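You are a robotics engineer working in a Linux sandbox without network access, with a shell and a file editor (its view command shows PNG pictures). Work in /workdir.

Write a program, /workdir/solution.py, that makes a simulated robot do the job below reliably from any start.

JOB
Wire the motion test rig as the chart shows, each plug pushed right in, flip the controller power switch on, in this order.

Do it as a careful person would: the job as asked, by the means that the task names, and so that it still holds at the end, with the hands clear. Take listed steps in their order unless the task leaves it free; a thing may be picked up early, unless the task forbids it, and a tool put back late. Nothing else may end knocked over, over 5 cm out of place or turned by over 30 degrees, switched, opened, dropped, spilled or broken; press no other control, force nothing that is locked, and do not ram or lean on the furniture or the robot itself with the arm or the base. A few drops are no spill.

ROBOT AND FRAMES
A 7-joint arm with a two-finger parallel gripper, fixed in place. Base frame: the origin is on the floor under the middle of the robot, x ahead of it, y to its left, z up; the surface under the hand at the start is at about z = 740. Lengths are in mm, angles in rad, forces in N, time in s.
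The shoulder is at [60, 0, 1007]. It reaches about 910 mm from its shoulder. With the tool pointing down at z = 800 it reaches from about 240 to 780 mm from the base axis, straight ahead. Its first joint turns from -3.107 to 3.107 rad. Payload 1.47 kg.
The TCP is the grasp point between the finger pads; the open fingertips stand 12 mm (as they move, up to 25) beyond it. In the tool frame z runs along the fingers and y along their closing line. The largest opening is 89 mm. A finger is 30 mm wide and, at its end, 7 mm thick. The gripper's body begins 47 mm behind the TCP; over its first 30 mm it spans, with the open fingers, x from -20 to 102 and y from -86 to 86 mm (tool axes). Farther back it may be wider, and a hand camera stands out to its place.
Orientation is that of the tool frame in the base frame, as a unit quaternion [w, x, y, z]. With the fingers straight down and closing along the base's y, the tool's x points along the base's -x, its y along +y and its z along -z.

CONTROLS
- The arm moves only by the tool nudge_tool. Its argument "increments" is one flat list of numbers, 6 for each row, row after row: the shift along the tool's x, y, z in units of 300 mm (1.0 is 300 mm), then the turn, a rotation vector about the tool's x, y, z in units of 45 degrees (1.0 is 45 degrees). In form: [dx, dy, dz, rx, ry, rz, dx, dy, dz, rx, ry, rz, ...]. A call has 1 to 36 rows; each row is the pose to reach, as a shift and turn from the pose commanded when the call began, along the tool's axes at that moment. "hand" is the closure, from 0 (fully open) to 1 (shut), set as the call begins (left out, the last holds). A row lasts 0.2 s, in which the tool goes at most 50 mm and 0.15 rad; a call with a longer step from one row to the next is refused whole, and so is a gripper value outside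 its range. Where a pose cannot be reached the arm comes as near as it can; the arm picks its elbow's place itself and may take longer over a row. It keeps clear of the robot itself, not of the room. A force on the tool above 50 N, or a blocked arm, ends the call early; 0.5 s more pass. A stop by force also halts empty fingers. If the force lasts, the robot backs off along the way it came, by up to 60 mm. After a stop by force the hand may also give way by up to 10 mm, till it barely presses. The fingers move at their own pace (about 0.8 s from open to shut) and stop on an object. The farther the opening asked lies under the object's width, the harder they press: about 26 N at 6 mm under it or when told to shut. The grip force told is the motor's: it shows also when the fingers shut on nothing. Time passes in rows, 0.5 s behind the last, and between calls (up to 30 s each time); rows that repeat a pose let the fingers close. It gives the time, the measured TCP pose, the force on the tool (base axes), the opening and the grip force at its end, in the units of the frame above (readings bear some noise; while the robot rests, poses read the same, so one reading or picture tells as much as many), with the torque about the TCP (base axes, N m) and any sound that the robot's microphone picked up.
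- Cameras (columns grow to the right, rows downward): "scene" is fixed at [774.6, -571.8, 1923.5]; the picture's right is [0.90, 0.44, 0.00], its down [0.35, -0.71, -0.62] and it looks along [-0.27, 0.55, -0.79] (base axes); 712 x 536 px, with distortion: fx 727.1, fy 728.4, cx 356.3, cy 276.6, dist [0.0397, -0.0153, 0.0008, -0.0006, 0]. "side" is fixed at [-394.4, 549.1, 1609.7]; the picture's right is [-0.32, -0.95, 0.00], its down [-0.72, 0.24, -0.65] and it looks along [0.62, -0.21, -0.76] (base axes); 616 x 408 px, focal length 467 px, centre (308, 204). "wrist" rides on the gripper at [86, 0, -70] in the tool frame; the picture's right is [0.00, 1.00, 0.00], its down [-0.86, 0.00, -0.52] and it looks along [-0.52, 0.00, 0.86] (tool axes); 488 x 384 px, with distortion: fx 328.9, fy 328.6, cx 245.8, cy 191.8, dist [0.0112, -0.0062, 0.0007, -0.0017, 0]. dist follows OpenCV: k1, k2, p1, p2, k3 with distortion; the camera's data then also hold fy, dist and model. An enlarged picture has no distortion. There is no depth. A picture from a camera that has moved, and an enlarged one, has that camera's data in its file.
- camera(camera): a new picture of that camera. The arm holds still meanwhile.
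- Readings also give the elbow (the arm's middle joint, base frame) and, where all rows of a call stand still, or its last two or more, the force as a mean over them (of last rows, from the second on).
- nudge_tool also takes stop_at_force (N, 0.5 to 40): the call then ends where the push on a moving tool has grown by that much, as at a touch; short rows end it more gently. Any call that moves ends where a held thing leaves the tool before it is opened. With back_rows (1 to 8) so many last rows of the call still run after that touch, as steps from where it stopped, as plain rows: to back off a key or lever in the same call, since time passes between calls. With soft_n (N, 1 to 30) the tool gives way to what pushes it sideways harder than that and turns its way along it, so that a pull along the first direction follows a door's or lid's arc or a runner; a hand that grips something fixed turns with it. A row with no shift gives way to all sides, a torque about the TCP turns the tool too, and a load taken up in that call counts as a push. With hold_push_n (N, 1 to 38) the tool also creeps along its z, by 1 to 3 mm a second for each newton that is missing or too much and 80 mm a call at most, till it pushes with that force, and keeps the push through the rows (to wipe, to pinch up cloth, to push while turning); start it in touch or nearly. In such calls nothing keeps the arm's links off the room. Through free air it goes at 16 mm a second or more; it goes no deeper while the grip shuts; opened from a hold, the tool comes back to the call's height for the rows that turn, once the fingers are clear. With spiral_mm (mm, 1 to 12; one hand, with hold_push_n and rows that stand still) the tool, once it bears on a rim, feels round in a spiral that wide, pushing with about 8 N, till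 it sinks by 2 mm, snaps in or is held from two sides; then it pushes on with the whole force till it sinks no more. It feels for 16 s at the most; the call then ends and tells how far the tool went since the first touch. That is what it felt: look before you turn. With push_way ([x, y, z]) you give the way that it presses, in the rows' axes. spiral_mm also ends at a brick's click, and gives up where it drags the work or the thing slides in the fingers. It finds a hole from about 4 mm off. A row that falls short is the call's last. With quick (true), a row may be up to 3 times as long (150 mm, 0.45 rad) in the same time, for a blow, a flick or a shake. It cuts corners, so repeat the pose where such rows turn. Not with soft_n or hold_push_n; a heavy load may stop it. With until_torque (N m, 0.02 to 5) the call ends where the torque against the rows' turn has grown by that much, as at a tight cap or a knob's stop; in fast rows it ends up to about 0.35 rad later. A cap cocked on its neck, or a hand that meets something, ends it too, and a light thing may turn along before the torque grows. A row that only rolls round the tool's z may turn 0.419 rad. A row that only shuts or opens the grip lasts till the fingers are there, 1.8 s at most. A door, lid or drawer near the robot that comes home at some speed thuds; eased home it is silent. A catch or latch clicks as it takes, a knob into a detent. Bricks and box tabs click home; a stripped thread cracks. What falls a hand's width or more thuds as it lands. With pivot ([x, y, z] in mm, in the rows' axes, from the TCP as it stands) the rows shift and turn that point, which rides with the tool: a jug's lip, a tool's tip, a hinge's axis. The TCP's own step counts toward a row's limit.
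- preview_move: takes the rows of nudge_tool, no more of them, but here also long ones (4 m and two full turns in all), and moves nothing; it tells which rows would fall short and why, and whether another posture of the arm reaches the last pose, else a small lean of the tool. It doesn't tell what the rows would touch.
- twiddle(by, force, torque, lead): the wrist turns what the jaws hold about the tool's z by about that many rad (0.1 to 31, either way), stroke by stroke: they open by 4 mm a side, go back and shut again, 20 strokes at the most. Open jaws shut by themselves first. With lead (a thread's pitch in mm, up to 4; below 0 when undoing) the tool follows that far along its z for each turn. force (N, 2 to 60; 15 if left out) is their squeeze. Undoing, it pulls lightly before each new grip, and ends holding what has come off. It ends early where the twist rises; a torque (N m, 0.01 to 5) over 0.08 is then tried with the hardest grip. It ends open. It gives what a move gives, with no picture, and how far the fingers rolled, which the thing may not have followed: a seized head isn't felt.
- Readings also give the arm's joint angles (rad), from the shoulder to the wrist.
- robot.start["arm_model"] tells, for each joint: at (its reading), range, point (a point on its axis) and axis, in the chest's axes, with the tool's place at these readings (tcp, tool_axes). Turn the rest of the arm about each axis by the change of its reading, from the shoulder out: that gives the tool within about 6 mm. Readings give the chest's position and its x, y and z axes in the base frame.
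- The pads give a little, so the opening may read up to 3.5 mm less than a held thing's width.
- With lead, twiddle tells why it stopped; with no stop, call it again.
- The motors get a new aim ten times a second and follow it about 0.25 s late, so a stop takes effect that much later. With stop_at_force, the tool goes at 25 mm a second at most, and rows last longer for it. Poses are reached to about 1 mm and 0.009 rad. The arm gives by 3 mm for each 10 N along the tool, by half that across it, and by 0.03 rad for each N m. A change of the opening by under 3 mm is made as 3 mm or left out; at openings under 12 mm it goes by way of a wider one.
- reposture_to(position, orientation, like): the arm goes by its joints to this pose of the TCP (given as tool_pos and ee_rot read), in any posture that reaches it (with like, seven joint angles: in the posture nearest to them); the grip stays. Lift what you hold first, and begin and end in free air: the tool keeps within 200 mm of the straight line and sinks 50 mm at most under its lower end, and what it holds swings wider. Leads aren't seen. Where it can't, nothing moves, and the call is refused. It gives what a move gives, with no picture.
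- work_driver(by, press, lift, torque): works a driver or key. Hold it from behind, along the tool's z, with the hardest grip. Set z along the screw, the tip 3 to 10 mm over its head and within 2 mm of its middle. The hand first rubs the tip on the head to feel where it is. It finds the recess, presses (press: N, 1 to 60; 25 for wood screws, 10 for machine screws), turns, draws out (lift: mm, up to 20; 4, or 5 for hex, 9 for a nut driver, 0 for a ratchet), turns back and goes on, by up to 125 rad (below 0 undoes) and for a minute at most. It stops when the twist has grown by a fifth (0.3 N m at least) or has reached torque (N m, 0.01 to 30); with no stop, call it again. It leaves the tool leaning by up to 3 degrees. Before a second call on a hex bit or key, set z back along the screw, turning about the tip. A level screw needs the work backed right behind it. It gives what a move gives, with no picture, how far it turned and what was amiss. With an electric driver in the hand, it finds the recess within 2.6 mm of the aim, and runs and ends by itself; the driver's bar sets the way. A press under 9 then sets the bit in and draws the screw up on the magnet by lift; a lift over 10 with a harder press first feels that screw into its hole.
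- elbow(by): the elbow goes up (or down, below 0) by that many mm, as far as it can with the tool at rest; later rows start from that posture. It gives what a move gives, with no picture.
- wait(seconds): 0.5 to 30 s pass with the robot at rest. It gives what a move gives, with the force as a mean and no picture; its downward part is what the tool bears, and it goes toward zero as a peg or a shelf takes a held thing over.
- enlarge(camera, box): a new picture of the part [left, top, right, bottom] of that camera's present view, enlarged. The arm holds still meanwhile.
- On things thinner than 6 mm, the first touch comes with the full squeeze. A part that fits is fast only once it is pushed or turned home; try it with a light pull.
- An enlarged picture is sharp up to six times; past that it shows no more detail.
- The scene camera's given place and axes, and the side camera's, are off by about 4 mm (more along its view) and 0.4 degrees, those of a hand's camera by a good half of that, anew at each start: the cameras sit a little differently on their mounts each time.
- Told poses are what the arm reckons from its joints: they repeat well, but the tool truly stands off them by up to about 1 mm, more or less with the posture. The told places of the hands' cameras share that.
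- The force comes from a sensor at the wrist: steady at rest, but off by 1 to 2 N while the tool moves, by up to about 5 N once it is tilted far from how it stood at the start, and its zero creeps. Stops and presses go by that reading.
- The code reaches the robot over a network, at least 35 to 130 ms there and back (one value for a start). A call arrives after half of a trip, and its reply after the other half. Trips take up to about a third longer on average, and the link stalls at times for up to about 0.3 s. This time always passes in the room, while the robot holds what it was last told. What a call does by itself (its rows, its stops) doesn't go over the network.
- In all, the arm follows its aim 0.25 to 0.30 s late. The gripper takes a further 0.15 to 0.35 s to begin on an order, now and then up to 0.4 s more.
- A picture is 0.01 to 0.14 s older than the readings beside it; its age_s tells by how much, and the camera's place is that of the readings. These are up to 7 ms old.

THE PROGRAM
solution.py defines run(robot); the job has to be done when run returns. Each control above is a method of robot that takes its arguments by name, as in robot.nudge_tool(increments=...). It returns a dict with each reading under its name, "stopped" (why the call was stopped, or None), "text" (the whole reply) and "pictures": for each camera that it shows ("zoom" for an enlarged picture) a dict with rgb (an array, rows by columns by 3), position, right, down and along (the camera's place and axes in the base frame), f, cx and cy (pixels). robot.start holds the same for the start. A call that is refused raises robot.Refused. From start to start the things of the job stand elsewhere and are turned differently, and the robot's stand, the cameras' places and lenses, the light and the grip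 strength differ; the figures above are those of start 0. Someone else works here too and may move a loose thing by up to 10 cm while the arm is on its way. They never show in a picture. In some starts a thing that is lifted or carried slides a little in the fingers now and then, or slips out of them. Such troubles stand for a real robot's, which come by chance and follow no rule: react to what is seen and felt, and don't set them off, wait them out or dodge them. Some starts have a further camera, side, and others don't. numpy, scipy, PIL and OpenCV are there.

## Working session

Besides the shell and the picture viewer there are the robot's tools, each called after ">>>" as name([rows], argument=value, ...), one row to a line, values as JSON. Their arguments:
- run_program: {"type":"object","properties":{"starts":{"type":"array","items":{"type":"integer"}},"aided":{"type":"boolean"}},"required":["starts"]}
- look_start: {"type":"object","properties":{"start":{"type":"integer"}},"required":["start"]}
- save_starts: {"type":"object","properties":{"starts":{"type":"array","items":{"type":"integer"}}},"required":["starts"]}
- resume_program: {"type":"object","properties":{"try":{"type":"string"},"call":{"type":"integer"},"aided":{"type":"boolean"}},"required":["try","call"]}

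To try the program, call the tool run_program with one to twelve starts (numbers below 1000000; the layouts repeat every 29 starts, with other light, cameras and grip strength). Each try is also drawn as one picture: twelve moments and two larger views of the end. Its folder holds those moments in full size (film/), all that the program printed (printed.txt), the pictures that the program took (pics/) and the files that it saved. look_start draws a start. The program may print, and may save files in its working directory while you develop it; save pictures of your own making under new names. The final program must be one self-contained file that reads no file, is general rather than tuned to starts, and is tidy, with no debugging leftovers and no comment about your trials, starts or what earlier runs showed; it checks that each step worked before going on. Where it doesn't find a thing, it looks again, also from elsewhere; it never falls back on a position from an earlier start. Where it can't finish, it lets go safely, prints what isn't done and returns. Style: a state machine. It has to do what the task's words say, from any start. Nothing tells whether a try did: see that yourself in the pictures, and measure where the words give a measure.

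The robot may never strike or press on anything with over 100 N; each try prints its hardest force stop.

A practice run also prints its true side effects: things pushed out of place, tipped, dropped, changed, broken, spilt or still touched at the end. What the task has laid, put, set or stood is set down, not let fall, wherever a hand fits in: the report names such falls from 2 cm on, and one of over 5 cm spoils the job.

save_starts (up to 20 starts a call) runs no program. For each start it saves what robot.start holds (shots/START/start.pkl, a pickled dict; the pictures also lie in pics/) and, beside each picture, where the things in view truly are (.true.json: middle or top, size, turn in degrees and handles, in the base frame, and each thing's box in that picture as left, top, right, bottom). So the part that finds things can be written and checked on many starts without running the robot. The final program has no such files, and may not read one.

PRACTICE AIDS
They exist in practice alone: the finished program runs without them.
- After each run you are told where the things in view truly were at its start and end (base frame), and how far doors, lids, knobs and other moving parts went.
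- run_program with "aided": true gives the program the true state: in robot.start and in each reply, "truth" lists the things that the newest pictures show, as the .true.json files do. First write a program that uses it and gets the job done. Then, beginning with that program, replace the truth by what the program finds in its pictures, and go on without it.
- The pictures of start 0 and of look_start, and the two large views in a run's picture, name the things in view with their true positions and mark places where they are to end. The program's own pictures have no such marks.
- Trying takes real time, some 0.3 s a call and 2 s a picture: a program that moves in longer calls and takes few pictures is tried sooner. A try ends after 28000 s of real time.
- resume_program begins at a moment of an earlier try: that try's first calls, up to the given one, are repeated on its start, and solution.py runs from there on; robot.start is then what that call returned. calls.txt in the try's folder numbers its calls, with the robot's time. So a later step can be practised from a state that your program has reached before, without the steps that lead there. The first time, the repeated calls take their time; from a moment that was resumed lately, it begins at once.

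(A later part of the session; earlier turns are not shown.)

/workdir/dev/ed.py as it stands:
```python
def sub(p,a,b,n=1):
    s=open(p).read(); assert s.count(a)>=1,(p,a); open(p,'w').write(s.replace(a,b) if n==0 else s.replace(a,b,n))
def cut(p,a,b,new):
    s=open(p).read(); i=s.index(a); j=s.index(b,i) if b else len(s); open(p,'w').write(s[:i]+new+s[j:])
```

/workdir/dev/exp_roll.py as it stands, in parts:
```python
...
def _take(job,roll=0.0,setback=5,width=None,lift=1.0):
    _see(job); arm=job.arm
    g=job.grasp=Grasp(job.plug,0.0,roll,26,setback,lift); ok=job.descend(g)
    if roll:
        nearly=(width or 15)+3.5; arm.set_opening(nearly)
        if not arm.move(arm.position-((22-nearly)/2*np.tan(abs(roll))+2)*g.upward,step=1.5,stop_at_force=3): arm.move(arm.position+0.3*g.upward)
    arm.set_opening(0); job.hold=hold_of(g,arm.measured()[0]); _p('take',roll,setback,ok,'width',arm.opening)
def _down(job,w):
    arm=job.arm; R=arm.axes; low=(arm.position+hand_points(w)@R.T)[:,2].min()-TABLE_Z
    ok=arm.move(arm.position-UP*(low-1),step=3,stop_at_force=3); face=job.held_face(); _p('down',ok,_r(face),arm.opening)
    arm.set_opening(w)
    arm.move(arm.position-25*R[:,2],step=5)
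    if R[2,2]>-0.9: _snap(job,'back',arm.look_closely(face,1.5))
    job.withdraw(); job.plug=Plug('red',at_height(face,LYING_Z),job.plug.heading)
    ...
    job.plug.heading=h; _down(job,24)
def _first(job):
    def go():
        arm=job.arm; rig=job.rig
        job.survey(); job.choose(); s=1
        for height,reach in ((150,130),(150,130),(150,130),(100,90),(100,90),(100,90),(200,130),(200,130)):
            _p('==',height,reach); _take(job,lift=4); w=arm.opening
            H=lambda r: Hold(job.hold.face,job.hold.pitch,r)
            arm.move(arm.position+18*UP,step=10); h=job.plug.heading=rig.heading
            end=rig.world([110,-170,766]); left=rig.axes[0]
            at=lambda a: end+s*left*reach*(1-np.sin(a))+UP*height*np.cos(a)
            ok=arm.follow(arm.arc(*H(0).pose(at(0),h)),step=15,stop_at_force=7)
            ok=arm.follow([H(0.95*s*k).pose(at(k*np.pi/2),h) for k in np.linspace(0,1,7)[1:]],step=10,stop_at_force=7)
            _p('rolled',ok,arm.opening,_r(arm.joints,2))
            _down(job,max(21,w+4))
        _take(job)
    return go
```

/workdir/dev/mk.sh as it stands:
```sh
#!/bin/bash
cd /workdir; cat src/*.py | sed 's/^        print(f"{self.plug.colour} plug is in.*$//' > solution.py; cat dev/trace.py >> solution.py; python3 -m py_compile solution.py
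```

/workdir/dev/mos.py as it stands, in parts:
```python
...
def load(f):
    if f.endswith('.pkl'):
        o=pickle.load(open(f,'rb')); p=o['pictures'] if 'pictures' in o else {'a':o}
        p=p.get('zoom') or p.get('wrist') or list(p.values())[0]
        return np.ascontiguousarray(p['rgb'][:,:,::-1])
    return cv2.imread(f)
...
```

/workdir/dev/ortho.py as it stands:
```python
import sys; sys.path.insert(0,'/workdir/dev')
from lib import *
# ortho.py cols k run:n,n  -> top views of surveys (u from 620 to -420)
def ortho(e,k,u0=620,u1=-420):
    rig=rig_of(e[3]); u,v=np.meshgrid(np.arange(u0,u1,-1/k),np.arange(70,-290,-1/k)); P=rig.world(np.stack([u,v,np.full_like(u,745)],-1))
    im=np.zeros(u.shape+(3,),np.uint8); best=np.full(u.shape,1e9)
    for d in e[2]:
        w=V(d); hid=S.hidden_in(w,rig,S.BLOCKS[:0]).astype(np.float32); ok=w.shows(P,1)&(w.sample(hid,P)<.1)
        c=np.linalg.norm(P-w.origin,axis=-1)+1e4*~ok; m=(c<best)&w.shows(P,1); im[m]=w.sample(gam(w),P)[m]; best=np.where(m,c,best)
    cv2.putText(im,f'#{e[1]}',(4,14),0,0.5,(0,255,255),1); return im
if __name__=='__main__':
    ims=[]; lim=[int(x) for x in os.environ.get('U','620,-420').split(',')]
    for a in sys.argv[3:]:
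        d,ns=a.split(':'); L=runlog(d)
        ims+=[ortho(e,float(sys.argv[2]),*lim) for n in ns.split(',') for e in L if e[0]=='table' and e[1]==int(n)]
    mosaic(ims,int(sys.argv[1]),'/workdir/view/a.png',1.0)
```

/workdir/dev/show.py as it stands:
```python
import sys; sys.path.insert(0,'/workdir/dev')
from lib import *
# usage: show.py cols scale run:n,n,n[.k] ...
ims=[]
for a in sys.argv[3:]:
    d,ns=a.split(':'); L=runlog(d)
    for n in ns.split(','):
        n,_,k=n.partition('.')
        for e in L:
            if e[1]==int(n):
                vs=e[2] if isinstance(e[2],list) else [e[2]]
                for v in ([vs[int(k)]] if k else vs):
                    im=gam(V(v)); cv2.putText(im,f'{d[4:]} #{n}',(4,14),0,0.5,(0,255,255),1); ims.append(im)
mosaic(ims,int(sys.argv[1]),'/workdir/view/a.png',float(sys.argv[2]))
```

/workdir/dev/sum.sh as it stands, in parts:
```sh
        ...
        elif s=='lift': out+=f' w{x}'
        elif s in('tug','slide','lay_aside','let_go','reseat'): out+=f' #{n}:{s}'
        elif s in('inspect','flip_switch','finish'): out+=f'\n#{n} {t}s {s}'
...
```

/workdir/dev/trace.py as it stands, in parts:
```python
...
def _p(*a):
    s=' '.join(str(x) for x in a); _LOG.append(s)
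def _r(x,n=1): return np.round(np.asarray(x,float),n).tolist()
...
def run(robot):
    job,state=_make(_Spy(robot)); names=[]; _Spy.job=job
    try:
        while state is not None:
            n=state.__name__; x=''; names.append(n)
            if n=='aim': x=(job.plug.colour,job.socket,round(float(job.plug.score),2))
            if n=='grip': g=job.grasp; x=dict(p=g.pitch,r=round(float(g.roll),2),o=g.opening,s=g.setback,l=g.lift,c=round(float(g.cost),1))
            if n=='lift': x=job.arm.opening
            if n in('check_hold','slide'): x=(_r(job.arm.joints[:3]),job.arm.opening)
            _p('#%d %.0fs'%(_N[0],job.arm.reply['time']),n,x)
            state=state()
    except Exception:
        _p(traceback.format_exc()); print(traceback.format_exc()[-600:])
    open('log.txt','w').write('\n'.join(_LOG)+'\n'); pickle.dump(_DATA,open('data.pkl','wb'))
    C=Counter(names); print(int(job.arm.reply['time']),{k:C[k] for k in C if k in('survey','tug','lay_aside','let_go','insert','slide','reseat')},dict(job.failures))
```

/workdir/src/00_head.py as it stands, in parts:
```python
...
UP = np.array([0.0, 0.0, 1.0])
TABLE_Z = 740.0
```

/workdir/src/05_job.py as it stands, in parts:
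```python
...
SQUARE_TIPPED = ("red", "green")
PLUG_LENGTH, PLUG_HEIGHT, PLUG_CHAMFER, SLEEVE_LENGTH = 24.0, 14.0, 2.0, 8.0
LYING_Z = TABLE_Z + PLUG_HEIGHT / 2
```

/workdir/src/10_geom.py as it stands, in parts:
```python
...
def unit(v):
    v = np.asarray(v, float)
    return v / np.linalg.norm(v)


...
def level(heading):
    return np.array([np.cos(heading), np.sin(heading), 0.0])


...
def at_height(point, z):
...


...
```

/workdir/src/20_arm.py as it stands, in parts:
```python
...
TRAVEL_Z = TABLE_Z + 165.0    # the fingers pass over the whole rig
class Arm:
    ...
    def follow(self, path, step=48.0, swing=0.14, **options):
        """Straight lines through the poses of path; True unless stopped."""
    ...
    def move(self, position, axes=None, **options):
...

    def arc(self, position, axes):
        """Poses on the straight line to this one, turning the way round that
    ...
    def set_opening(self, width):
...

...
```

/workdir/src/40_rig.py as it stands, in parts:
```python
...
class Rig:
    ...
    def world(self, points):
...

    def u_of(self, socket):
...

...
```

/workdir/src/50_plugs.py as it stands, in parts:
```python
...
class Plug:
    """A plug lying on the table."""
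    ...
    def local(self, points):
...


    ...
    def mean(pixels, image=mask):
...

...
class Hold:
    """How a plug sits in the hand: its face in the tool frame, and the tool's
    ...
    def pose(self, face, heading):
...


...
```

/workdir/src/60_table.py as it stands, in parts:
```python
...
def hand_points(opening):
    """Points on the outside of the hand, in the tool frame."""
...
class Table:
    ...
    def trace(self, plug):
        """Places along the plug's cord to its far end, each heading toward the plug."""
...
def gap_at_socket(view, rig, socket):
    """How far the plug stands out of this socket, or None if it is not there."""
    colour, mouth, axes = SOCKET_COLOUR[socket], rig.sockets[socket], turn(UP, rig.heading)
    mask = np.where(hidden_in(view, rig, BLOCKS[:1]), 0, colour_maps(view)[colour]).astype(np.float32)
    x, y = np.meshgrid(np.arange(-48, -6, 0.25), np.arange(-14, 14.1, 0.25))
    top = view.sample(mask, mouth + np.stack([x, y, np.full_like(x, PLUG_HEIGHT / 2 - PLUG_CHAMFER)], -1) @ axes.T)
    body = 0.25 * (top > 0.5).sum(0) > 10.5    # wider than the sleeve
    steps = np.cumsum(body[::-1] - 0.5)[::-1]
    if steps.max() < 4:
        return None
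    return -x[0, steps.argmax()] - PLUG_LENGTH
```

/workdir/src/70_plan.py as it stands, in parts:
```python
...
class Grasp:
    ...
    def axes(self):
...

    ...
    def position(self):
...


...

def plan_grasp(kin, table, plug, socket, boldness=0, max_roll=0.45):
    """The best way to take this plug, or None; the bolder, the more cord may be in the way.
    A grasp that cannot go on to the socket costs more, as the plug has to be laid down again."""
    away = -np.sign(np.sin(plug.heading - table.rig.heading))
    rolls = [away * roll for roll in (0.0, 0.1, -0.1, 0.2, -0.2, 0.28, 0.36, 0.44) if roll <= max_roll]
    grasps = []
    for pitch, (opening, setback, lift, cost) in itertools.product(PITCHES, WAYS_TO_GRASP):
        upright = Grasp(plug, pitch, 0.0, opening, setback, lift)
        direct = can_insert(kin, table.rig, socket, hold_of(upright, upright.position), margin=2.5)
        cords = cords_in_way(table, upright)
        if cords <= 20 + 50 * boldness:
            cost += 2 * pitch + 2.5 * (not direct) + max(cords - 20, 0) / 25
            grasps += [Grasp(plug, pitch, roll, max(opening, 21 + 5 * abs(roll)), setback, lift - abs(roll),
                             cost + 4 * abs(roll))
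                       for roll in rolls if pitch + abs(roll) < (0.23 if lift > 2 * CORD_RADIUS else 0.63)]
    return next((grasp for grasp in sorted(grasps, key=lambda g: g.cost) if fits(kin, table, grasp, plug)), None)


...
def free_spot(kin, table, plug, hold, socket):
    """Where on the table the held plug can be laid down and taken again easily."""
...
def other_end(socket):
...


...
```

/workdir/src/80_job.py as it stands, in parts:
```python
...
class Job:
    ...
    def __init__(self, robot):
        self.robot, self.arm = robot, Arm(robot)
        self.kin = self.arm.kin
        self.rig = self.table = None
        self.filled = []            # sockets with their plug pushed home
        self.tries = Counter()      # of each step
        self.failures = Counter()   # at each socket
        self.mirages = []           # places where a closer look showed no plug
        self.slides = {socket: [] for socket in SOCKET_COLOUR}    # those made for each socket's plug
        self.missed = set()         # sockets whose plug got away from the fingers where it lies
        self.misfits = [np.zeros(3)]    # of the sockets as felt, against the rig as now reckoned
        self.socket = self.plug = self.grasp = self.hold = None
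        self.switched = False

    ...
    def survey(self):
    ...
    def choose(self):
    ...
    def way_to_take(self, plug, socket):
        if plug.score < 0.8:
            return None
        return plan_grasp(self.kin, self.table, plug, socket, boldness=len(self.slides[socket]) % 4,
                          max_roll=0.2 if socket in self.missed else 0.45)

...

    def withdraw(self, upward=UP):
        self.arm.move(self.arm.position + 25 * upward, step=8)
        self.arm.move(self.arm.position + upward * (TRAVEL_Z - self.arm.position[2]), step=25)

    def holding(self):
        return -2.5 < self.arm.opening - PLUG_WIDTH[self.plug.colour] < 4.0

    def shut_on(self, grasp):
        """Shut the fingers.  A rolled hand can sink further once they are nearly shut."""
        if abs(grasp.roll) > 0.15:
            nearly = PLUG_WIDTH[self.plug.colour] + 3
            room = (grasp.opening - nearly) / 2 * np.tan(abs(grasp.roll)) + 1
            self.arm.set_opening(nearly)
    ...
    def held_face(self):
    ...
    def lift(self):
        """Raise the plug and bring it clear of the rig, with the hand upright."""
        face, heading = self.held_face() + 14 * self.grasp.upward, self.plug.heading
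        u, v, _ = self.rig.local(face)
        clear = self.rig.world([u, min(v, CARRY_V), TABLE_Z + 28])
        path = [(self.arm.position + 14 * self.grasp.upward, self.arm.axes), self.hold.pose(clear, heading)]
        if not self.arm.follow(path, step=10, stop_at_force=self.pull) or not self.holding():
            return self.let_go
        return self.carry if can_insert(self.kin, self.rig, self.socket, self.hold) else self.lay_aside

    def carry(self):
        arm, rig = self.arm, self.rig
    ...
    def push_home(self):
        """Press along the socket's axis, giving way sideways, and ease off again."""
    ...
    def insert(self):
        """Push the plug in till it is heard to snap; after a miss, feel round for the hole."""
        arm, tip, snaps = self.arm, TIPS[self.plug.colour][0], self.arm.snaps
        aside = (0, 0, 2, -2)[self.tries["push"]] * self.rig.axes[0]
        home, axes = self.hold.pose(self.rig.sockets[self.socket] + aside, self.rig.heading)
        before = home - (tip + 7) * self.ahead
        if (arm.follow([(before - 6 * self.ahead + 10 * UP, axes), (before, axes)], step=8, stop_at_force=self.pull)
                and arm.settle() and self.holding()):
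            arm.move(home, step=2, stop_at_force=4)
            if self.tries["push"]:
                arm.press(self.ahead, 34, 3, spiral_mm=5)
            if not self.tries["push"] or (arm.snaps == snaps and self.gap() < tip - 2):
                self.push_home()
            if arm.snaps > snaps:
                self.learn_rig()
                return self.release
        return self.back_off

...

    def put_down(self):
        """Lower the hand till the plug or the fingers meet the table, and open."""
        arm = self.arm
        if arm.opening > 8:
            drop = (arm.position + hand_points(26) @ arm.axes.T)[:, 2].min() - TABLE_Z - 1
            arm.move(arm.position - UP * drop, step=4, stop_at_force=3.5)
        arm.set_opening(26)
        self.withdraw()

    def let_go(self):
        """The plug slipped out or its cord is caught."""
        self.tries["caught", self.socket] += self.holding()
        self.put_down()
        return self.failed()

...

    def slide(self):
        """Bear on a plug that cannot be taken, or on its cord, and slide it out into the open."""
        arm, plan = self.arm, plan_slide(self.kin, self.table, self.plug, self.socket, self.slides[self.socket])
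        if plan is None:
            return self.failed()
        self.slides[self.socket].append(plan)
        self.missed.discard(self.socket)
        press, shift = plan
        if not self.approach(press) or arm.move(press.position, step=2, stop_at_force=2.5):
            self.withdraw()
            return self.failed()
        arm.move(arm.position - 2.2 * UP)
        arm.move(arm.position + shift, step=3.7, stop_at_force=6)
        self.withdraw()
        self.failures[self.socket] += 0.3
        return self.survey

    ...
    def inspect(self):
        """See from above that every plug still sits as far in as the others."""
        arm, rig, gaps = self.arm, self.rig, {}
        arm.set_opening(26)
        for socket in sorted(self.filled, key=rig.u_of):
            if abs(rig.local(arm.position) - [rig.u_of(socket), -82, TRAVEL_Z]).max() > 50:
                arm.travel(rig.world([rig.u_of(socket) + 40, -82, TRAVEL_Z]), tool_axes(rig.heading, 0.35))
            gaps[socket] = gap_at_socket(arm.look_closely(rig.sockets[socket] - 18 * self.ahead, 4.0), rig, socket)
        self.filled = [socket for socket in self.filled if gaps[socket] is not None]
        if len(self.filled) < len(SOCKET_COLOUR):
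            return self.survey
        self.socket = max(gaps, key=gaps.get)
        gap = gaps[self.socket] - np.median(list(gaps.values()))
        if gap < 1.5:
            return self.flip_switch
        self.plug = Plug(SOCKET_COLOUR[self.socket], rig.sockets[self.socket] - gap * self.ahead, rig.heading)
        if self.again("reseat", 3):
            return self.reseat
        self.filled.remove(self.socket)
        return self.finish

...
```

```bash
cd /workdir; R=033_start110; cut -c1-200 runs/$R/log.txt | grep -v "table #\|pic #\|^down"; python3 dev/show.py 4 0.7 $R:$(grep "pic #" runs/$R/log.txt | awk '{print substr($2,2)}' | paste -sd,)
```

```text
#397 714s go 
== 150 130
take 0.0 5 True width 13.9
rolled True 13.9 [0.52, 0.55, -0.11, 2.04, 0.98, 1.25, -1.05]
== 150 130
take 0.0 5 True width 13.9
rolled True 13.9 [0.49, 0.55, -0.08, 2.05, 0.98, 1.25, -1.05]
== 150 130
take 0.0 5 True width 13.9
rolled True 13.9 [0.47, 0.55, -0.05, 2.05, 0.97, 1.24, -1.04]
== 100 90
take 0.0 5 True width 13.9
rolled True 13.9 [0.39, 0.55, 0.03, 2.05, 0.94, 1.21, -1.03]
== 100 90
take 0.0 5 True width 13.9
rolled True 13.9 [0.3, 0.56, 0.12, 2.05, 0.89, 1.18, -1.01]
== 100 90
take 0.0 5 True width 13.9
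rolled True 13.9 [0.21, 0.56, 0.23, 2.06, 0.84, 1.14, -0.97]
== 200 130
take 0.0 5 True width 13.9
rolled True 13.9 [0.2, 0.56, 0.23, 2.06, 0.84, 1.13, -0.97]
== 200 130
take 0.0 5 True width 13.9
rolled True 13.9 [0.24, 0.55, 0.19, 2.06, 0.87, 1.14, -0.99]
take 0.0 5 True width 14.5
```

View /workdir/view/a.png

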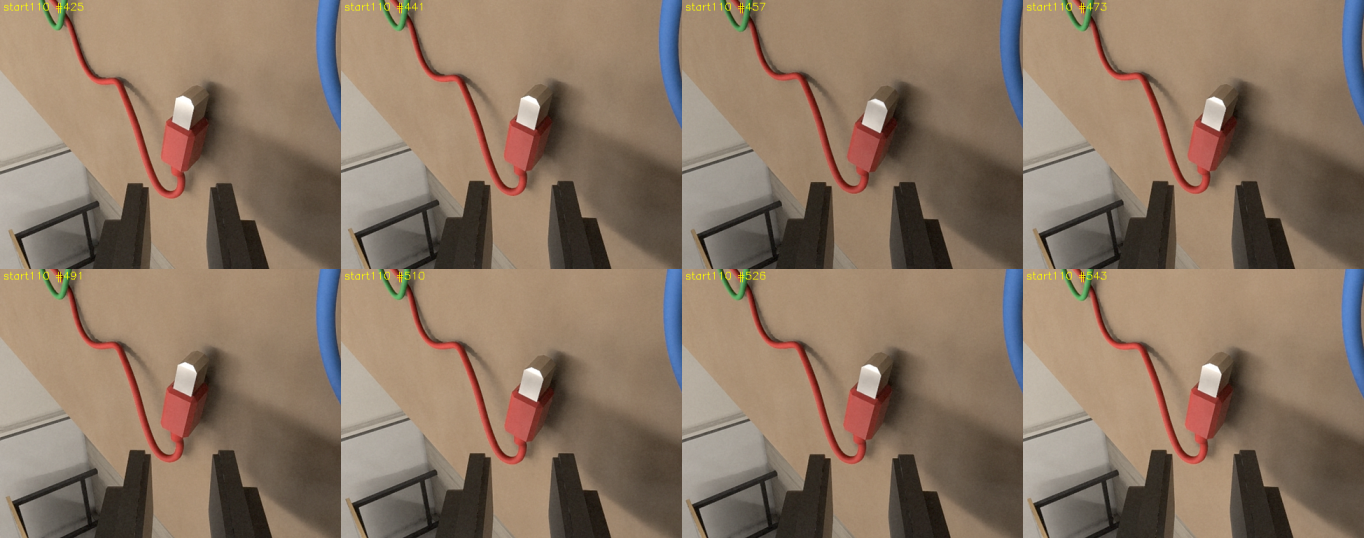

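```bash
cd /workdir; python3 - <<'E'
s=open('dev/exp_roll.py').read()
s=s[:s.index('def _first')]+'''def _first(job):
    def go():
        arm=job.arm; rig=job.rig
        job.survey(); job.choose(); s=1
        for height,roll in ((130,1.2),(130,1.2),(200,0.95),(200,0.95),(130,0.95),(130,0.95),(90,1.3),(90,1.3)):
            _p('==',height,roll); _take(job,lift=4); w=arm.opening
            H=lambda r: Hold(job.hold.face,job.hold.pitch,r)
            arm.move(arm.position+18*UP,step=10); h=job.plug.heading=rig.heading-0.45
            end=rig.world([150,-140,766]); away=-level(h+np.pi/2); top=end+UP*(height-26)
            ok=arm.follow(arm.arc(*H(0).pose(top,h)),step=15,stop_at_force=7)
            ok=arm.follow([H(roll*s*k).pose(top,h) for k in (.33,.66,1)],step=10,stop_at_force=7)
            ok=arm.move(arm.position+170*away,step=5,stop_at_force=2); _p('taut',ok,_r(rig.local(job.held_face())),_r(arm.force),_r(arm.joints,2))
            ok=arm.follow([H(roll*s).pose(top,h),H(0.95*s).pose(end,h)],step=10,stop_at_force=7)
            _down(job,max(21,w+4))
        _take(job)
    return go
'''
open('dev/exp_roll.py','w').write(s)
E
python3 dev/res.py 028_start110 396 dev/exp_roll.py; python3 -c "
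import pickle;print(pickle.load(open('shots/0/start.pkl','rb'))['arm_model']['range'])"
```

```text
mount [-1.339e-01 -2.954e+00  7.951e-01  1.400e-03 -2.000e-04  6.000e-04] filled ['bed probe', 'controller PROBE', 'controller STOP', 'end stop', 'fan', 'controller FAN', 'controller Y', 'Y motor', 'X motor']
[[-3.05433, 3.05433], [-2.02458, 2.05949], [-3.05433, 3.05433], [-0.05236, 3.15905], [-3.05433, 3.05433], [-1.65806, 3.10669], [-3.05433, 3.05433]]
```

>>> resume_program(try="028_start110", call=396)

```text
start 110: the program ran to its end; ended at 1116 s after 184 calls; force stops 0; side effects: rig red b is still touched; rig red lead is still touched; picture: runs/034_start110/film.png
truly, at the start (base frame, mm): red lead middle [259.0, 438.0, 744.0]; red plug middle [124.0, 561.0, 747.0], turned 47.0 degrees; red plug middle [392.0, 313.0, 747.0], turned -134.0 degrees; green lead middle [282.0, 415.0, 744.0]; green plug middle [177.0, 561.0, 747.0], turned 42.0 degrees; green plug middle [380.0, 261.0, 747.0], turned -144.0 degrees; blue lead middle [280.0, 573.0, 743.0]; blue plug middle [131.0, 679.0, 747.0], turned 55.0 degrees; blue plug middle [430.0, 467.0, 747.0], turned -125.0 degrees; white lead middle [663.0, 108.0, 744.0]; white plug middle [590.0, 277.0, 747.0], turned 28.0 degrees; white plug middle [755.0, -47.0, 747.0], turned -135.0 degrees; yellow lead middle [599.0, 200.0, 743.0]; yellow plug middle [468.0, 332.0, 747.0], turned 42.0 degrees; yellow plug middle [734.0, 71.0, 747.0], turned -139.0 degrees; controller power switch middle [589.0, 405.0, 818.0], turned to -0.0 degrees (shut 0.0, open 50.0)
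truly, at the end (base frame, mm): red lead middle [296.0, 452.0, 756.0]; red plug middle [323.0, 622.0, 778.0], turned 137.0 degrees; red plug middle [346.0, 330.0, 757.0], turned -64.0 degrees; green lead middle [349.0, 475.0, 757.0]; green plug middle [385.0, 561.0, 778.0], turned -46.0 degrees; green plug middle [477.0, 468.0, 778.0], turned -43.0 degrees; blue lead middle [502.0, 314.0, 760.0]; blue plug middle [507.0, 436.0, 778.0], turned -45.0 degrees; blue plug middle [626.0, 317.0, 777.0], turned -45.0 degrees; white lead middle [549.0, 274.0, 759.0]; white plug middle [540.0, 407.0, 778.0], turned -45.0 degrees; white plug middle [680.0, 266.0, 777.0], turned -45.0 degrees; yellow lead middle [595.0, 237.0, 758.0]; yellow plug middle [571.0, 376.0, 778.0], turned -45.0 degrees; yellow plug middle [730.0, 217.0, 778.0], turned -45.0 degrees; controller power switch middle [589.0, 405.0, 818.0], turned to -0.0 degrees (shut 0.0, open 50.0)
truly, parts that move: controller power switch turns from 0 (shut) to 50 (open) degrees: -0 at the start, -0 to -0 on the way, -0 at the end
1116 {} {}
```

```bash
cd /workdir; R=034_start110; cut -c1-200 runs/$R/log.txt | grep -v "table #\|pic #\|^down\|STOP"; python3 dev/show.py 4 0.7 $R:$(grep "pic #" runs/$R/log.txt | awk '{print substr($2,2)}' | paste -sd,)
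```

```text
#397 714s go 
== 130 1.2
take 0.0 5 True width 13.9
taut False [46.5, -190.0, 870.1] [0.9, 2.9, -1.4] [0.34, 0.26, -0.2, 2.33, 1.24, 1.39, -1.02]
== 130 1.2
take 0.0 5 True width 14.9
taut False [42.0, -191.7, 869.8] [0.9, 3.0, -1.8] [0.28, 0.26, -0.16, 2.33, 1.23, 1.4, -1.03]
== 200 0.95
take 0.0 5 True width 13.9
taut False [75.0, -176.2, 939.7] [0.8, 2.8, -1.7] [0.49, -0.06, -0.16, 2.36, 1.07, 1.17, -0.63]
== 200 0.95
take 0.0 5 True width 15.2
taut False [74.2, -177.4, 940.3] [0.6, 2.8, -2.0] [0.45, -0.07, -0.12, 2.37, 1.07, 1.18, -0.63]
== 130 0.95
take 0.0 5 True width 19.5
taut False [49.3, -187.9, 869.7] [0.3, 3.0, -1.4] [0.23, 0.1, 0.04, 2.38, 1.11, 1.13, -0.82]
     #507   heard: thud F [0.9, 0.9, -0.6] z 905.0 w 23.1
== 130 0.95
take 0.0 5 True width 14.9
taut False [84.1, -173.4, 869.5] [0.8, 2.2, -1.2] [0.12, 0.09, 0.26, 2.4, 1.17, 1.05, -0.8]
== 90 1.3
take 0.0 5 True width 13.9
taut False [49.4, -188.0, 829.7] [0.6, 3.2, -1.5] [-0.28, 0.47, 0.42, 2.3, 1.16, 1.25, -1.1]
== 90 1.3
take 0.0 5 True width 15.2
taut False [59.2, -183.9, 829.6] [1.0, 2.7, -1.3] [-0.78, 0.71, 0.98, 2.34, 0.9, 0.93, -0.95]
take 0.0 5 True width 19.5
```

View /workdir/view/a.png

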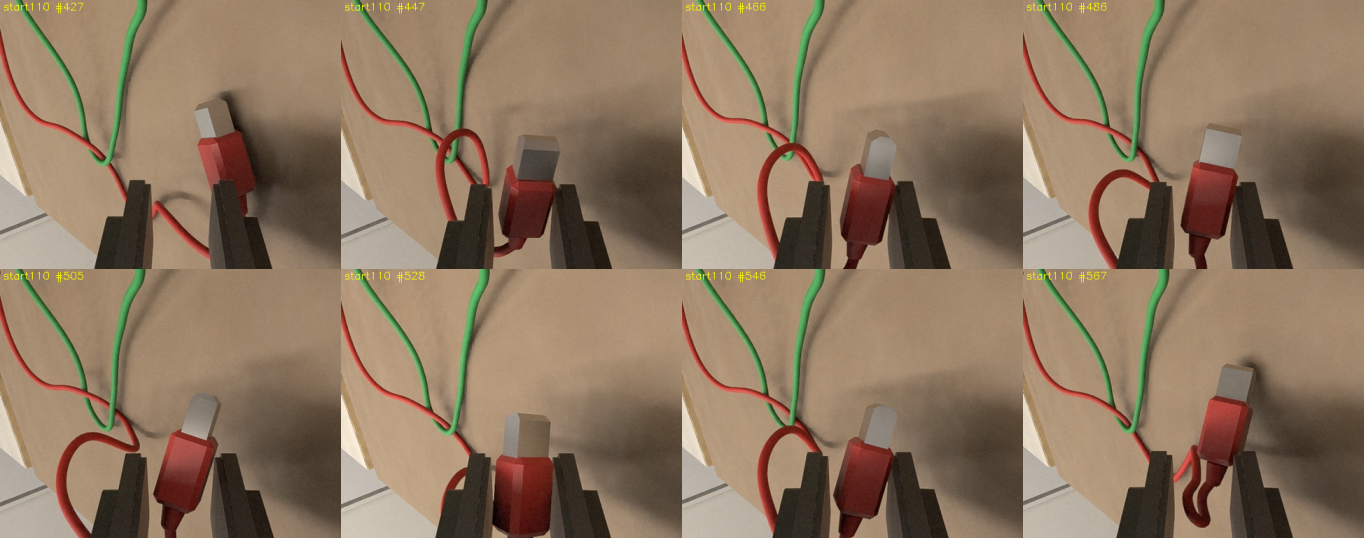

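```bash
cd /workdir; for d in runs/022* runs/023* runs/028*; do python3 - $d <<'E'
import sys,re
c=None;sq=[];ro=[]
for l in open(sys.argv[1]+'/log.txt'):
    m=re.match(r"#\d+ \d+s aim \('(\w+)'",l)
    if m: c=m[1]
    m=re.match(r"#\d+ \d+s lift (\S+)",l)
    if m: (sq if c in('red','green') else ro).append(m[1])
print(sys.argv[1][5:],' '.join(sq),'|',min(ro,default=''))
E
done; grep -n -B14 -A8 "#405" runs/028_start120/log.txt | cut -c1-220; sed -n 398,408p runs/028_start120/calls.txt
```

```text
022_start58 15.2 15.2 14.7 14.7 | 14.1
022_start60 14.9 15.2 15.2 15.2 15.2 | 13.9
022_start61 15.2 15.2 15.2 15.2 | 14.0
022_start66 14.8 14.8 15.2 14.8 | 14.1
023_start100 14.8 15.3 15.3 15.5 15.3 14.8 | 14.0
023_start101 14.7 14.7 15.4 14.7 | 14.1
023_start102 14.8 15.2 15.2 15.2 | 14.0
023_start88 14.7 14.7 14.7 15.2 | 14.0
023_start91 15.2 14.8 14.8 15.2 14.8 15.2 14.8 | 14.0
023_start92 14.8 16.0 14.8 14.8 | 13.9
023_start93 14.8 14.8 14.8 14.8 | 14.1
023_start94 14.8 15.2 14.8 15.2 14.8 | 14.1
023_start96 14.8 14.8 14.8 15.1 | 14.0
023_start97 14.8 14.8 15.2 14.8 | 14.0
023_start98 15.1 14.9 14.9 14.9 | 14.0
023_start99 15.3 15.6 15.3 15.3 14.7 | 14.1
028_start104 14.7 14.7 14.7 15.2 14.7 | 14.0
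028_start105 15.2 14.7 14.7 14.7 | 14.1
028_start106 14.8 15.2 15.6 14.8 14.1 15.6 15.6 | 14.1
028_start107 14.8 14.8 15.2 15.2 | 14.0
028_start108 14.8 15.2 14.8 14.8 | 14.1
028_start109 14.8 15.2 15.2 15.2 | 14.1
028_start110 14.9 15.2 13.9 13.9 14.9 13.9 13.9 13.9 15.2 13.9 | 13.9
028_start113 14.7 15.6 14.7 15.2 | 14.1
028_start115 14.8 15.1 14.8 14.8 | 13.9
028_start120 14.7 15.2 14.7 14.7 14.7 14.4 15.2 | 14.1
028_start126 14.8 14.8 14.8 14.8 | 13.9
028_start129 14.0 14.0 15.2 14.8 14.8 14.8 14.8 14.8 | 14.0
171-#370 663s slide ([1.3, 0.1, -0.2], 88.8)
172-     slideplan ([117.0, -85.0], 'plug', [121.0, -89.0], 'by', [50.0, -0.0])
173-     #375 STOP stopped in row 13: the force on the tool changed by as much as was ask  F [-0.5, 0.3, 0.8] z 778.8 w 0.0
174-     #377 STOP stopped in row 4: the force on the tool changed by as much as was aske  F [-0.5, -0.3, 2.1] z 778.8 w 0.0
175-#379 682s survey 
176-     table #389 r(117,-83,26|1.37)
177-#389 694s choose 
178-#389 694s aim ('red', 'controller X', 1.37)
179-     table #391 r(117,-83,24|1.20)
180-#391 698s slide ([1.3, 0.1, -0.2], 88.8)
181-     slideplan ([118.0, -84.0], 'plug', [122.0, -86.0], 'by', [-0.0, -130.0])
182-     #398 STOP stopped in row 12: the force on the tool changed by as much as was ask  F [-0.5, 0.0, 0.7] z 779.1 w 0.0
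183-     #400 STOP stopped in row 30: the force on the tool changed by as much as was ask  F [-0.3, 4.3, 0.0] z 778.2 w 0.0
184-#402 723s survey 
185:     #405 STOP stopped in row 1: the force on the tool passed its limit at 52 N (the   F [2.8, 22.9, -11.9] z 904.5 w 0.0
186-     #406 SHORT : row 1 (row 1: the arm can't take that pose from this posture; short by 0.0 mm and 0.052 rad)
187-     table #414 r(96,-100,-7|0.77)
188-#414 739s choose 
189-#414 739s aim ('red', 'controller X', 0.77)
190-     table #416 r(97,-108,-5|0.65)
191-     table #418 r(98,-110,-4|0.80)
192-     table #420 r(97,-110,-5|0.79)
193-#420 746s slide ([1.0, -0.0, 0.0], 88.8)
398 712.6 s nudge_tool
399 713.4 s nudge_tool
400 720.1 s nudge_tool
401 721.5 s nudge_tool
402 723.2 s nudge_tool
403 724.2 s nudge_tool
404 725.1 s nudge_tool
405 726.1 s nudge_tool
406 729.7 s nudge_tool
407 731.9 s nudge_tool
408 732.9 s nudge_tool
```

```bash
cd /workdir; ls runs/028_start120/film | head -20; U=450,-100 python3 dev/ortho.py 3 1.0 028_start120:389,414; cp view/a.png view/b.png;  python3 dev/show.py 3 0.9 028_start120:391,416,420; python3 -c "
import cv2,numpy as np
a=cv2.imread('view/a.png');b=cv2.imread('view/b.png');w=max(a.shape[1],b.shape[1])
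p=lambda i:np.pad(i,((0,0),(0,w-i.shape[1]),(0,0)));cv2.imwrite('view/a.png',np.vstack([p(b),p(a)]))"
```

```text
00_0s.png
01_40s.png
02_74s.png
03_117s.png
04_173s.png
05_247s.png
06_310s.png
07_430s.png
08_605s.png
09_793s.png
10_884s.png
11_1022s.png
```

View /workdir/view/a.png

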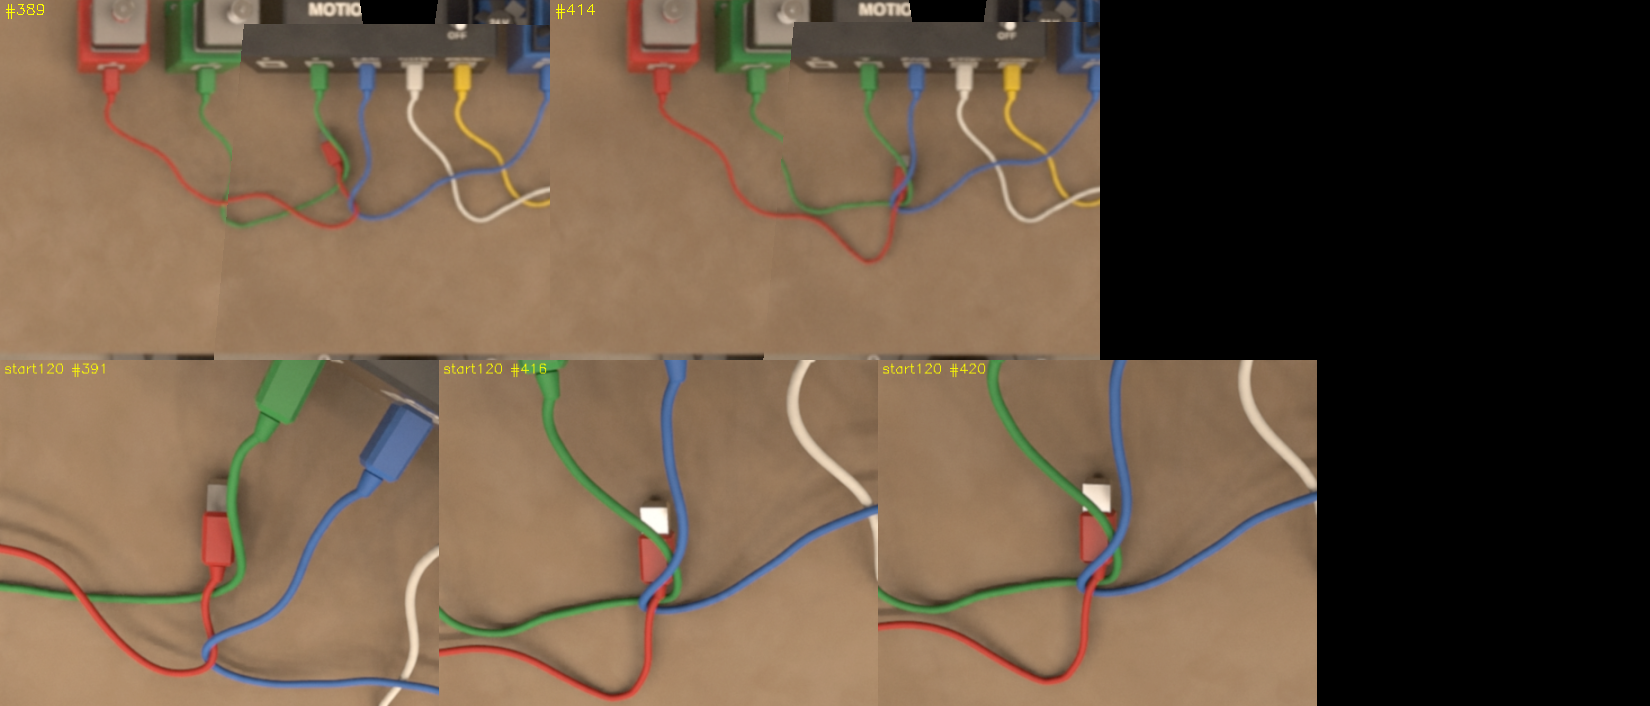

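```bash
cd /workdir; dev/sum.sh 028_start120 | tail -8 | cut -c1-260; cat dev/gp.py; grep -h " gap #" runs/028_start*/log.txt | awk '{print $NF}' | sort -n | uniq -c | tr '\n' ' '
```

```text
#414 X(0.77) #420:slide ([98,-110],cord,[111,-169],by,[75,-0])
#439 X(0.93) g(o21,s11,l6,c2.8) w14.7 #450:let_go
#463 X g(o24,l6,c2.6) w14.4 #474:let_go
#486 X(0.9) #488:slide ([90,-103],cord,[123,-187],by,[69,29])
#507 X #509:slide ([99,-115],plug,[106,-133],by,[38,-92])
#530 X g(o21,s11,l6,c3.1) w15.2 8.8ok | 984s inspect 2.75 2.5 2.75 2.5 2.75 3.0 2.75 2.75 2.5 3.5
#570 997s flip_switch
#582 1019s finish
import sys; sys.path.insert(0,'/workdir/dev')
from lib import *
ims=[]
for d in sys.argv[1:]:
    seen=set(); out=[]
    for e in runlog(d):
        if e[0]=='gap' and e[4] not in seen:
            seen.add(e[4]); v=V(e[2]); rig=rig_of(e[3]); g=S.gap_at_socket(v,rig,e[4]); out.append('%s %s'%(e[4].split()[-1],g))
            x,y=np.meshgrid(np.arange(-48,4,.25),np.arange(-14,14.1,.25)); P=rig.sockets[e[4]]+np.stack([x,y,np.full_like(x,5)],-1)@S.turn(S.UP,rig.heading).T
            im=v.sample(gam(v),P); 
            if g is not None: cv2.line(im,(int((48-24-g)*4),0),(int((48-24-g)*4),20),(0,255,255))
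            ims.append(im)
    print(d,out)
mosaic(ims,7,'/workdir/view/a.png',1.0)
      1 1.75       2 2.0       7 2.25       6 2.5       9 2.75      15 3.0      26 3.25      19 3.5      16 3.75      13 4.0      12 4.25       5 4.5       4 4.75       1 5.0       1 6.5       1 7.0       1 7.25       1 7.75 
```

```bash
cd /workdir; python3 dev/gp.py 028_start106 028_start120 028_start113 >/dev/null
```

```text
(no output)
```

View /workdir/view/a.png

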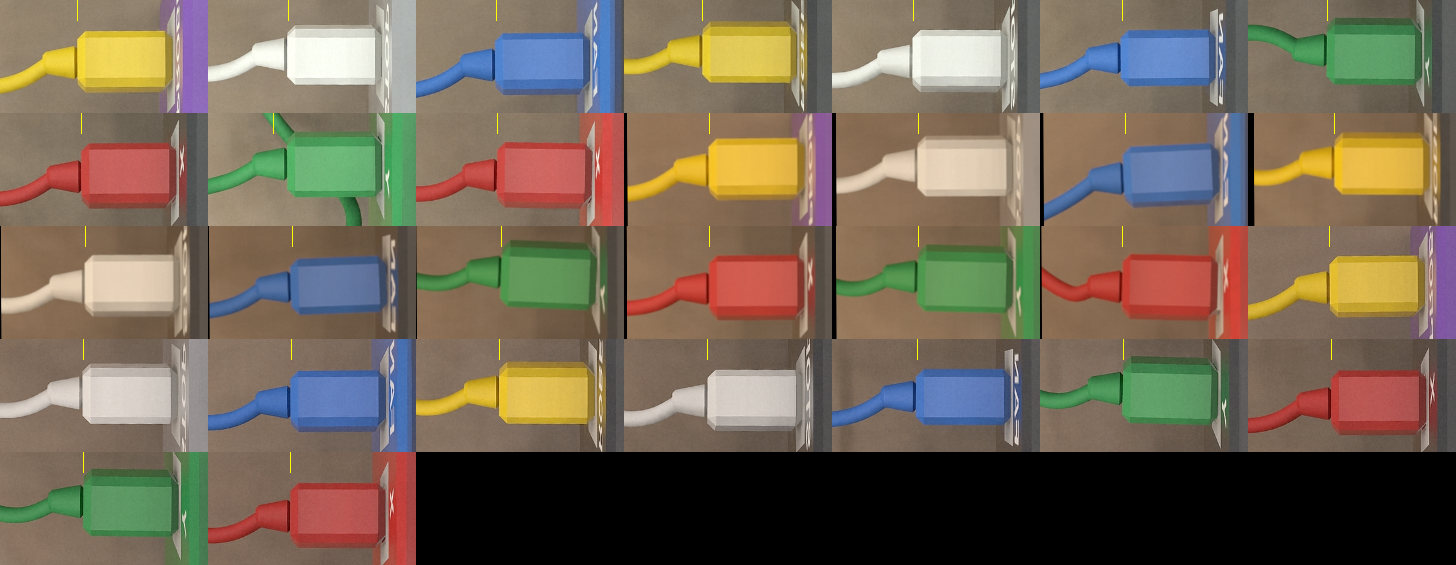

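```bash
cd /workdir; python3 - <<'E'
import sys; sys.path.insert(0,'dev')
from ed import *
cut('src/60_table.py','    body = 0.25 * (top > 0.5)','    steps = np.cumsum','''    across = y[(top > 0.5) & (abs(x + 21) < 3)]
    if not len(across):
        return None
    flanks = [top[abs(y[:, 0] - np.median(across) - side) < 0.5].mean(0) for side in (-5.3, 5.3)]
    body = np.minimum(*flanks) > 0.5    # wider than the sleeve to both sides
''')
J='src/80_job.py'
sub(J,"""        self.missed = set() ""","""        self.reseated = set()       # sockets whose plug has been pushed home a second time
        self.missed = set() """)
cut(J,'    def withdraw(self','    def holding','''    def withdraw(self, upward=UP):
        """Raise the empty hand; should a cord catch on it, give way and open."""
        arm = self.arm
        arm.move(arm.position + 25 * upward, step=8)
        for _ in range(3):
            rest = arm.force
            if arm.move(at_height(arm.position, max(arm.position[2], TRAVEL_Z)), step=5, stop_at_force=7):
                return
            arm.move(arm.position + 40 * unit(arm.force - rest - 0.5 * UP), step=5, stop_at_force=10)
            arm.set_opening(45)

''')
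sub(J,"""            return self.let_go
        return self.carry if""","""            return self.let_go
        if self.plug.colour in SQUARE_TIPPED and self.arm.opening < PLUG_HEIGHT + 0.55:
            return self.turn_over
        return self.carry if""")
cut(J,'    def put_down(self','    def let_go','''    def put_down(self):
        """Lower the hand till the plug or the fingers meet the table, and open."""
        arm = self.arm
        if arm.opening > 8:
            drop = (arm.position + hand_points(26) @ arm.axes.T)[:, 2].min() - TABLE_Z - 1
            arm.move(arm.position - UP * drop, step=4, stop_at_force=3.5)
        arm.set_opening(26)
        if arm.axes[2, 2] > -0.8:    # a hand on its side first draws back from under the plug
            arm.move(arm.position - 25 * arm.axes[:, 2], step=5)
        self.withdraw()

''')
sub(J,"""    def slide(self):""","""    def turn_over(self):
        \"\"\"A square tip that stands on edge does not fit.  The bend that a cord keeps behind its
        plug decides how the plug lies: bend it anew with the plug rolled, and lay it down so.\"\"\"
        arm, rig, far = self.arm, self.rig, other_end(self.socket)
        side = np.sign(rig.u_of(far) - rig.u_of(self.socket))
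        heading = rig.heading - 0.45 * side
        away = -side * level(heading + np.pi / 2)
        near = at_height(rig.sockets[far] - 45 * self.ahead + 215 * away, LYING_Z)
        top = at_height(near, TABLE_Z + 130)
        laid, bent = (Hold(self.hold.face, self.hold.pitch, roll * side) for roll in (0.95, 1.2))
        spot = free_spot(self.kin, self.table, Plug(self.plug.colour, near, heading), laid, self.socket)
        self.failures[self.socket] += 1
        if (arm.move(at_height(arm.position, TABLE_Z + 90), step=10, stop_at_force=self.pull)
                and arm.follow(arm.arc(*self.hold.pose(top, heading)) + [bent.pose(top, heading)],
                               step=15, swing=0.1, stop_at_force=self.pull)):
            if far in self.filled:
                arm.move(arm.position + 170 * away, step=5, stop_at_force=2)
            arm.follow([bent.pose(top, heading), laid.pose(spot.face + 20 * UP, heading)], step=10, stop_at_force=7)
        self.put_down()
        return self.survey

    def slide(self):""")
sub(J,"""        self.socket = max(gaps, key=gaps.get)
        gap = gaps[self.socket] - np.median(list(gaps.values()))
        if gap < 1.5:""","""        self.socket = max(gaps, key=lambda socket: gaps[socket] - 5 * (socket in self.reseated))
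        gap = gaps[self.socket] - np.median(list(gaps.values()))
        if gap < (6.5 if self.socket in self.reseated else 1.5):""")
sub(J,"""                self.push_home()
            arm.set_opening(24)""","""                self.push_home()
                self.reseated.add(self.socket)
            arm.set_opening(24)""")
sub(J,"max_roll=0.2 if socket in self.missed else 0.45","max_roll=0.2 if socket in self.missed else 0.3")
sub('src/70_plan.py',"0.28, 0.36, 0.44) if","0.28) if")
sub('src/70_plan.py',"max_roll=0.45","max_roll=0.3")
sub('dev/trace.py',"'slide','reseat')}","'slide','reseat','turn_over')}")
sub('dev/sum.sh',"'let_go','reseat')","'let_go','reseat','turn_over')")
E
python3 dev/gp.py 028_start106 028_start120 028_start113 028_start104 028_start129 028_start126 023_start91 023_start92; grep -c "r': -\?0.\(36\|44\)" runs/02[38]*/log.txt | grep -v ":0"; for d in runs/023* runs/028*; do dev/sum.sh ${d#runs/} | grep -o "g([^)]*r-\?0\.\(28\|36\|44\)[^)]*) [^ ]* [^ ]*" | sed "s/^/${d#runs/} /"; done
```

```text
028_start106 ['probe 4.5', 'stop 4.0', 'fan 3.75', 'PROBE 4.25', 'STOP 3.75', 'FAN 3.5', 'Y 4.0', 'X 3.5', 'motor 4.25', 'motor 3.75']
028_start120 ['probe 2.75', 'stop 2.5', 'fan 2.75', 'PROBE 2.25', 'STOP 2.5', 'FAN 2.75', 'Y 2.5', 'X 2.5', 'motor 2.25', 'motor 3.5']
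028_start113 ['probe 3.5', 'stop 3.0', 'fan 3.0', 'PROBE 3.25', 'STOP 3.0', 'FAN 2.75', 'Y 3.0', 'X 3.25', 'motor 3.0', 'motor 3.25']
028_start104 ['probe 3.25', 'stop 3.25', 'fan 3.0', 'PROBE 3.0', 'STOP 3.25', 'FAN 2.75', 'Y 3.0', 'X 3.0', 'motor 3.25', 'motor 3.25']
028_start129 ['probe 4.0', 'stop 4.0', 'fan 4.0', 'PROBE 4.25', 'STOP 4.0', 'FAN 4.0', 'Y 4.5', 'X 4.25', 'motor 3.5', 'motor 4.5']
028_start126 ['probe 3.0', 'stop 3.25', 'fan 3.0', 'PROBE 3.5', 'STOP 3.0', 'FAN 2.75', 'Y 2.5', 'X 3.5', 'motor 3.0', 'motor 3.5']
023_start91 ['probe 3.75', 'stop 3.25', 'fan 3.5', 'PROBE 3.75', 'STOP 3.75', 'FAN 3.75', 'Y 3.5', 'X 4.25', 'motor 4.0', 'motor 4.0']
023_start92 ['probe 2.5', 'stop 2.0', 'fan 1.5', 'PROBE 2.0', 'STOP 2.0', 'FAN 2.0', 'Y 2.0', 'X 2.5', 'motor 5.5', 'motor 2.0']
runs/023_start88/log.txt:2
runs/023_start97/log.txt:1
runs/023_start99/log.txt:2
runs/028_start126/log.txt:1
023_start92 g(p0.12,r-0.28,l1.52,c1.4) w16.0 12.3F[1.4,4.6]
023_start98 g(p0.12,r0.28,l1.52,c1.4) w14.9 q0.56
023_start99 g(r0.28,o22.4,s-7,l1.52,c4.2) w15.6 #274:lay_aside
028_start106 g(p0.34,r0.28,o22.4,l1.52,c2.1) DF #446:slide
028_start106 g(p0.34,r0.28,o22.4,l1.52,c2.1) DF #474:slide
028_start106 g(p0.34,r0.28,o22.4,l1.52,c2.1) DF #501:slide
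028_start107 g(r0.28,l1.52,c1.1) w14.8 10.7ok
```

```bash
cd /workdir; dev/sum.sh 023_start92 | tail -6 | cut -c1-300; for r in 023_start88 023_start97 023_start99 028_start126; do grep -A7 "r': -\?0.\(36\|44\)" runs/$r/log.txt | grep "^#" | cut -c1-110 | tr '\n' ';'; echo; done; python3 dev/gp.py 023_start92 > /dev/null
```

```text
== 023_start92
#21 bed probe w13.9 13.4ok | PROBE w13.9 11.6ok | fan g(o24,l6,c1.5) w13.9 7.5ok | Y w14.8 11.3ok | FAN w13.9 10.6ok | Y motor g(p0.12,r-0.28,l1.52,c1.4) w16.0 12.3F[1.4,4.6]
#208 end stop w13.9 11.9ok | STOP w13.9 7.2ok | X motor w14.8 12.5ok | X w14.8 10.5ok | 589s inspect 2.5 2.0 1.75 2.25 2.25 1.75 2.25 2.5 5.75 2.0 #345:reseat 1.9ok | 623s inspect 2.25 2.25 2.25 2.5 2.25 2.0 2.25 2.5 1.75 2.0
#375 635s flip_switch
#385 656s finish
#239 414s grip {'p': 0.12, 'r': -0.44, 'o': 26, 's': 5, 'l': np.float64(1.36), 'c': 2.0};#250 432s survey ;#260 445s choose ;#260 445s aim ('red', 'X motor', 1.21);#262 450s grip {'p': 0.12, 'r': -0.44, 'o': 26, 's': 5, 'l': np.float64(1.36), 'c': 2.0};#271 468s survey ;#280 480s choose ;#280 480s aim ('green', 'controller Y', 1.19);#282 485s grip {'p': 0.0, 'r': 0.0, 'o': 26, 's': 5, 'l': np.float64(1.8), 'c': 0.0};#287 497s lift 14.7;
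#145 260s grip {'p': 0.0, 'r': -0.36, 'o': 26, 's': 5, 'l': np.float64(1.44), 'c': 1.4};#155 278s survey ;#165 292s choose ;#165 292s aim ('blue', 'controller FAN', 1.34);#167 296s grip {'p': 0.0, 'r': -0.0, 'o': 26, 's': 5, 'l': np.float64(1.8), 'c': 0.0};#175 310s lift 14.0;
#113 212s grip {'p': 0.12, 'r': -0.36, 'o': 26, 's': 5, 'l': np.float64(1.44), 'c': 1.7};#122 230s survey ;#132 243s choose ;#132 243s aim ('yellow', 'bed probe', 1.36);#134 248s grip {'p': 0.12, 'r': 0.0, 'o': 26, 's': 5, 'l': np.float64(1.8), 'c': 0.2};#142 263s lift 14.1;#223 414s grip {'p': 0.22, 'r': -0.36, 'o': 26, 's': 5, 'l': np.float64(1.44), 'c': 1.9};#233 432s survey ;#244 446s choose ;#244 446s aim ('green', 'Y motor', 1.32);#246 452s grip {'p': 0.12, 'r': -0.5, 'o': np.float64(23.5), 's': 5, 'l': np.float64(1.3), 'c': 2.5};#257 471s survey ;
#162 287s grip {'p': 0.0, 'r': -0.36, 'o': 26, 's': 5, 'l': np.float64(1.44), 'c': 1.4};#175 309s survey ;#186 325s choose ;#186 325s aim ('blue', 'controller FAN', 1.23);
```

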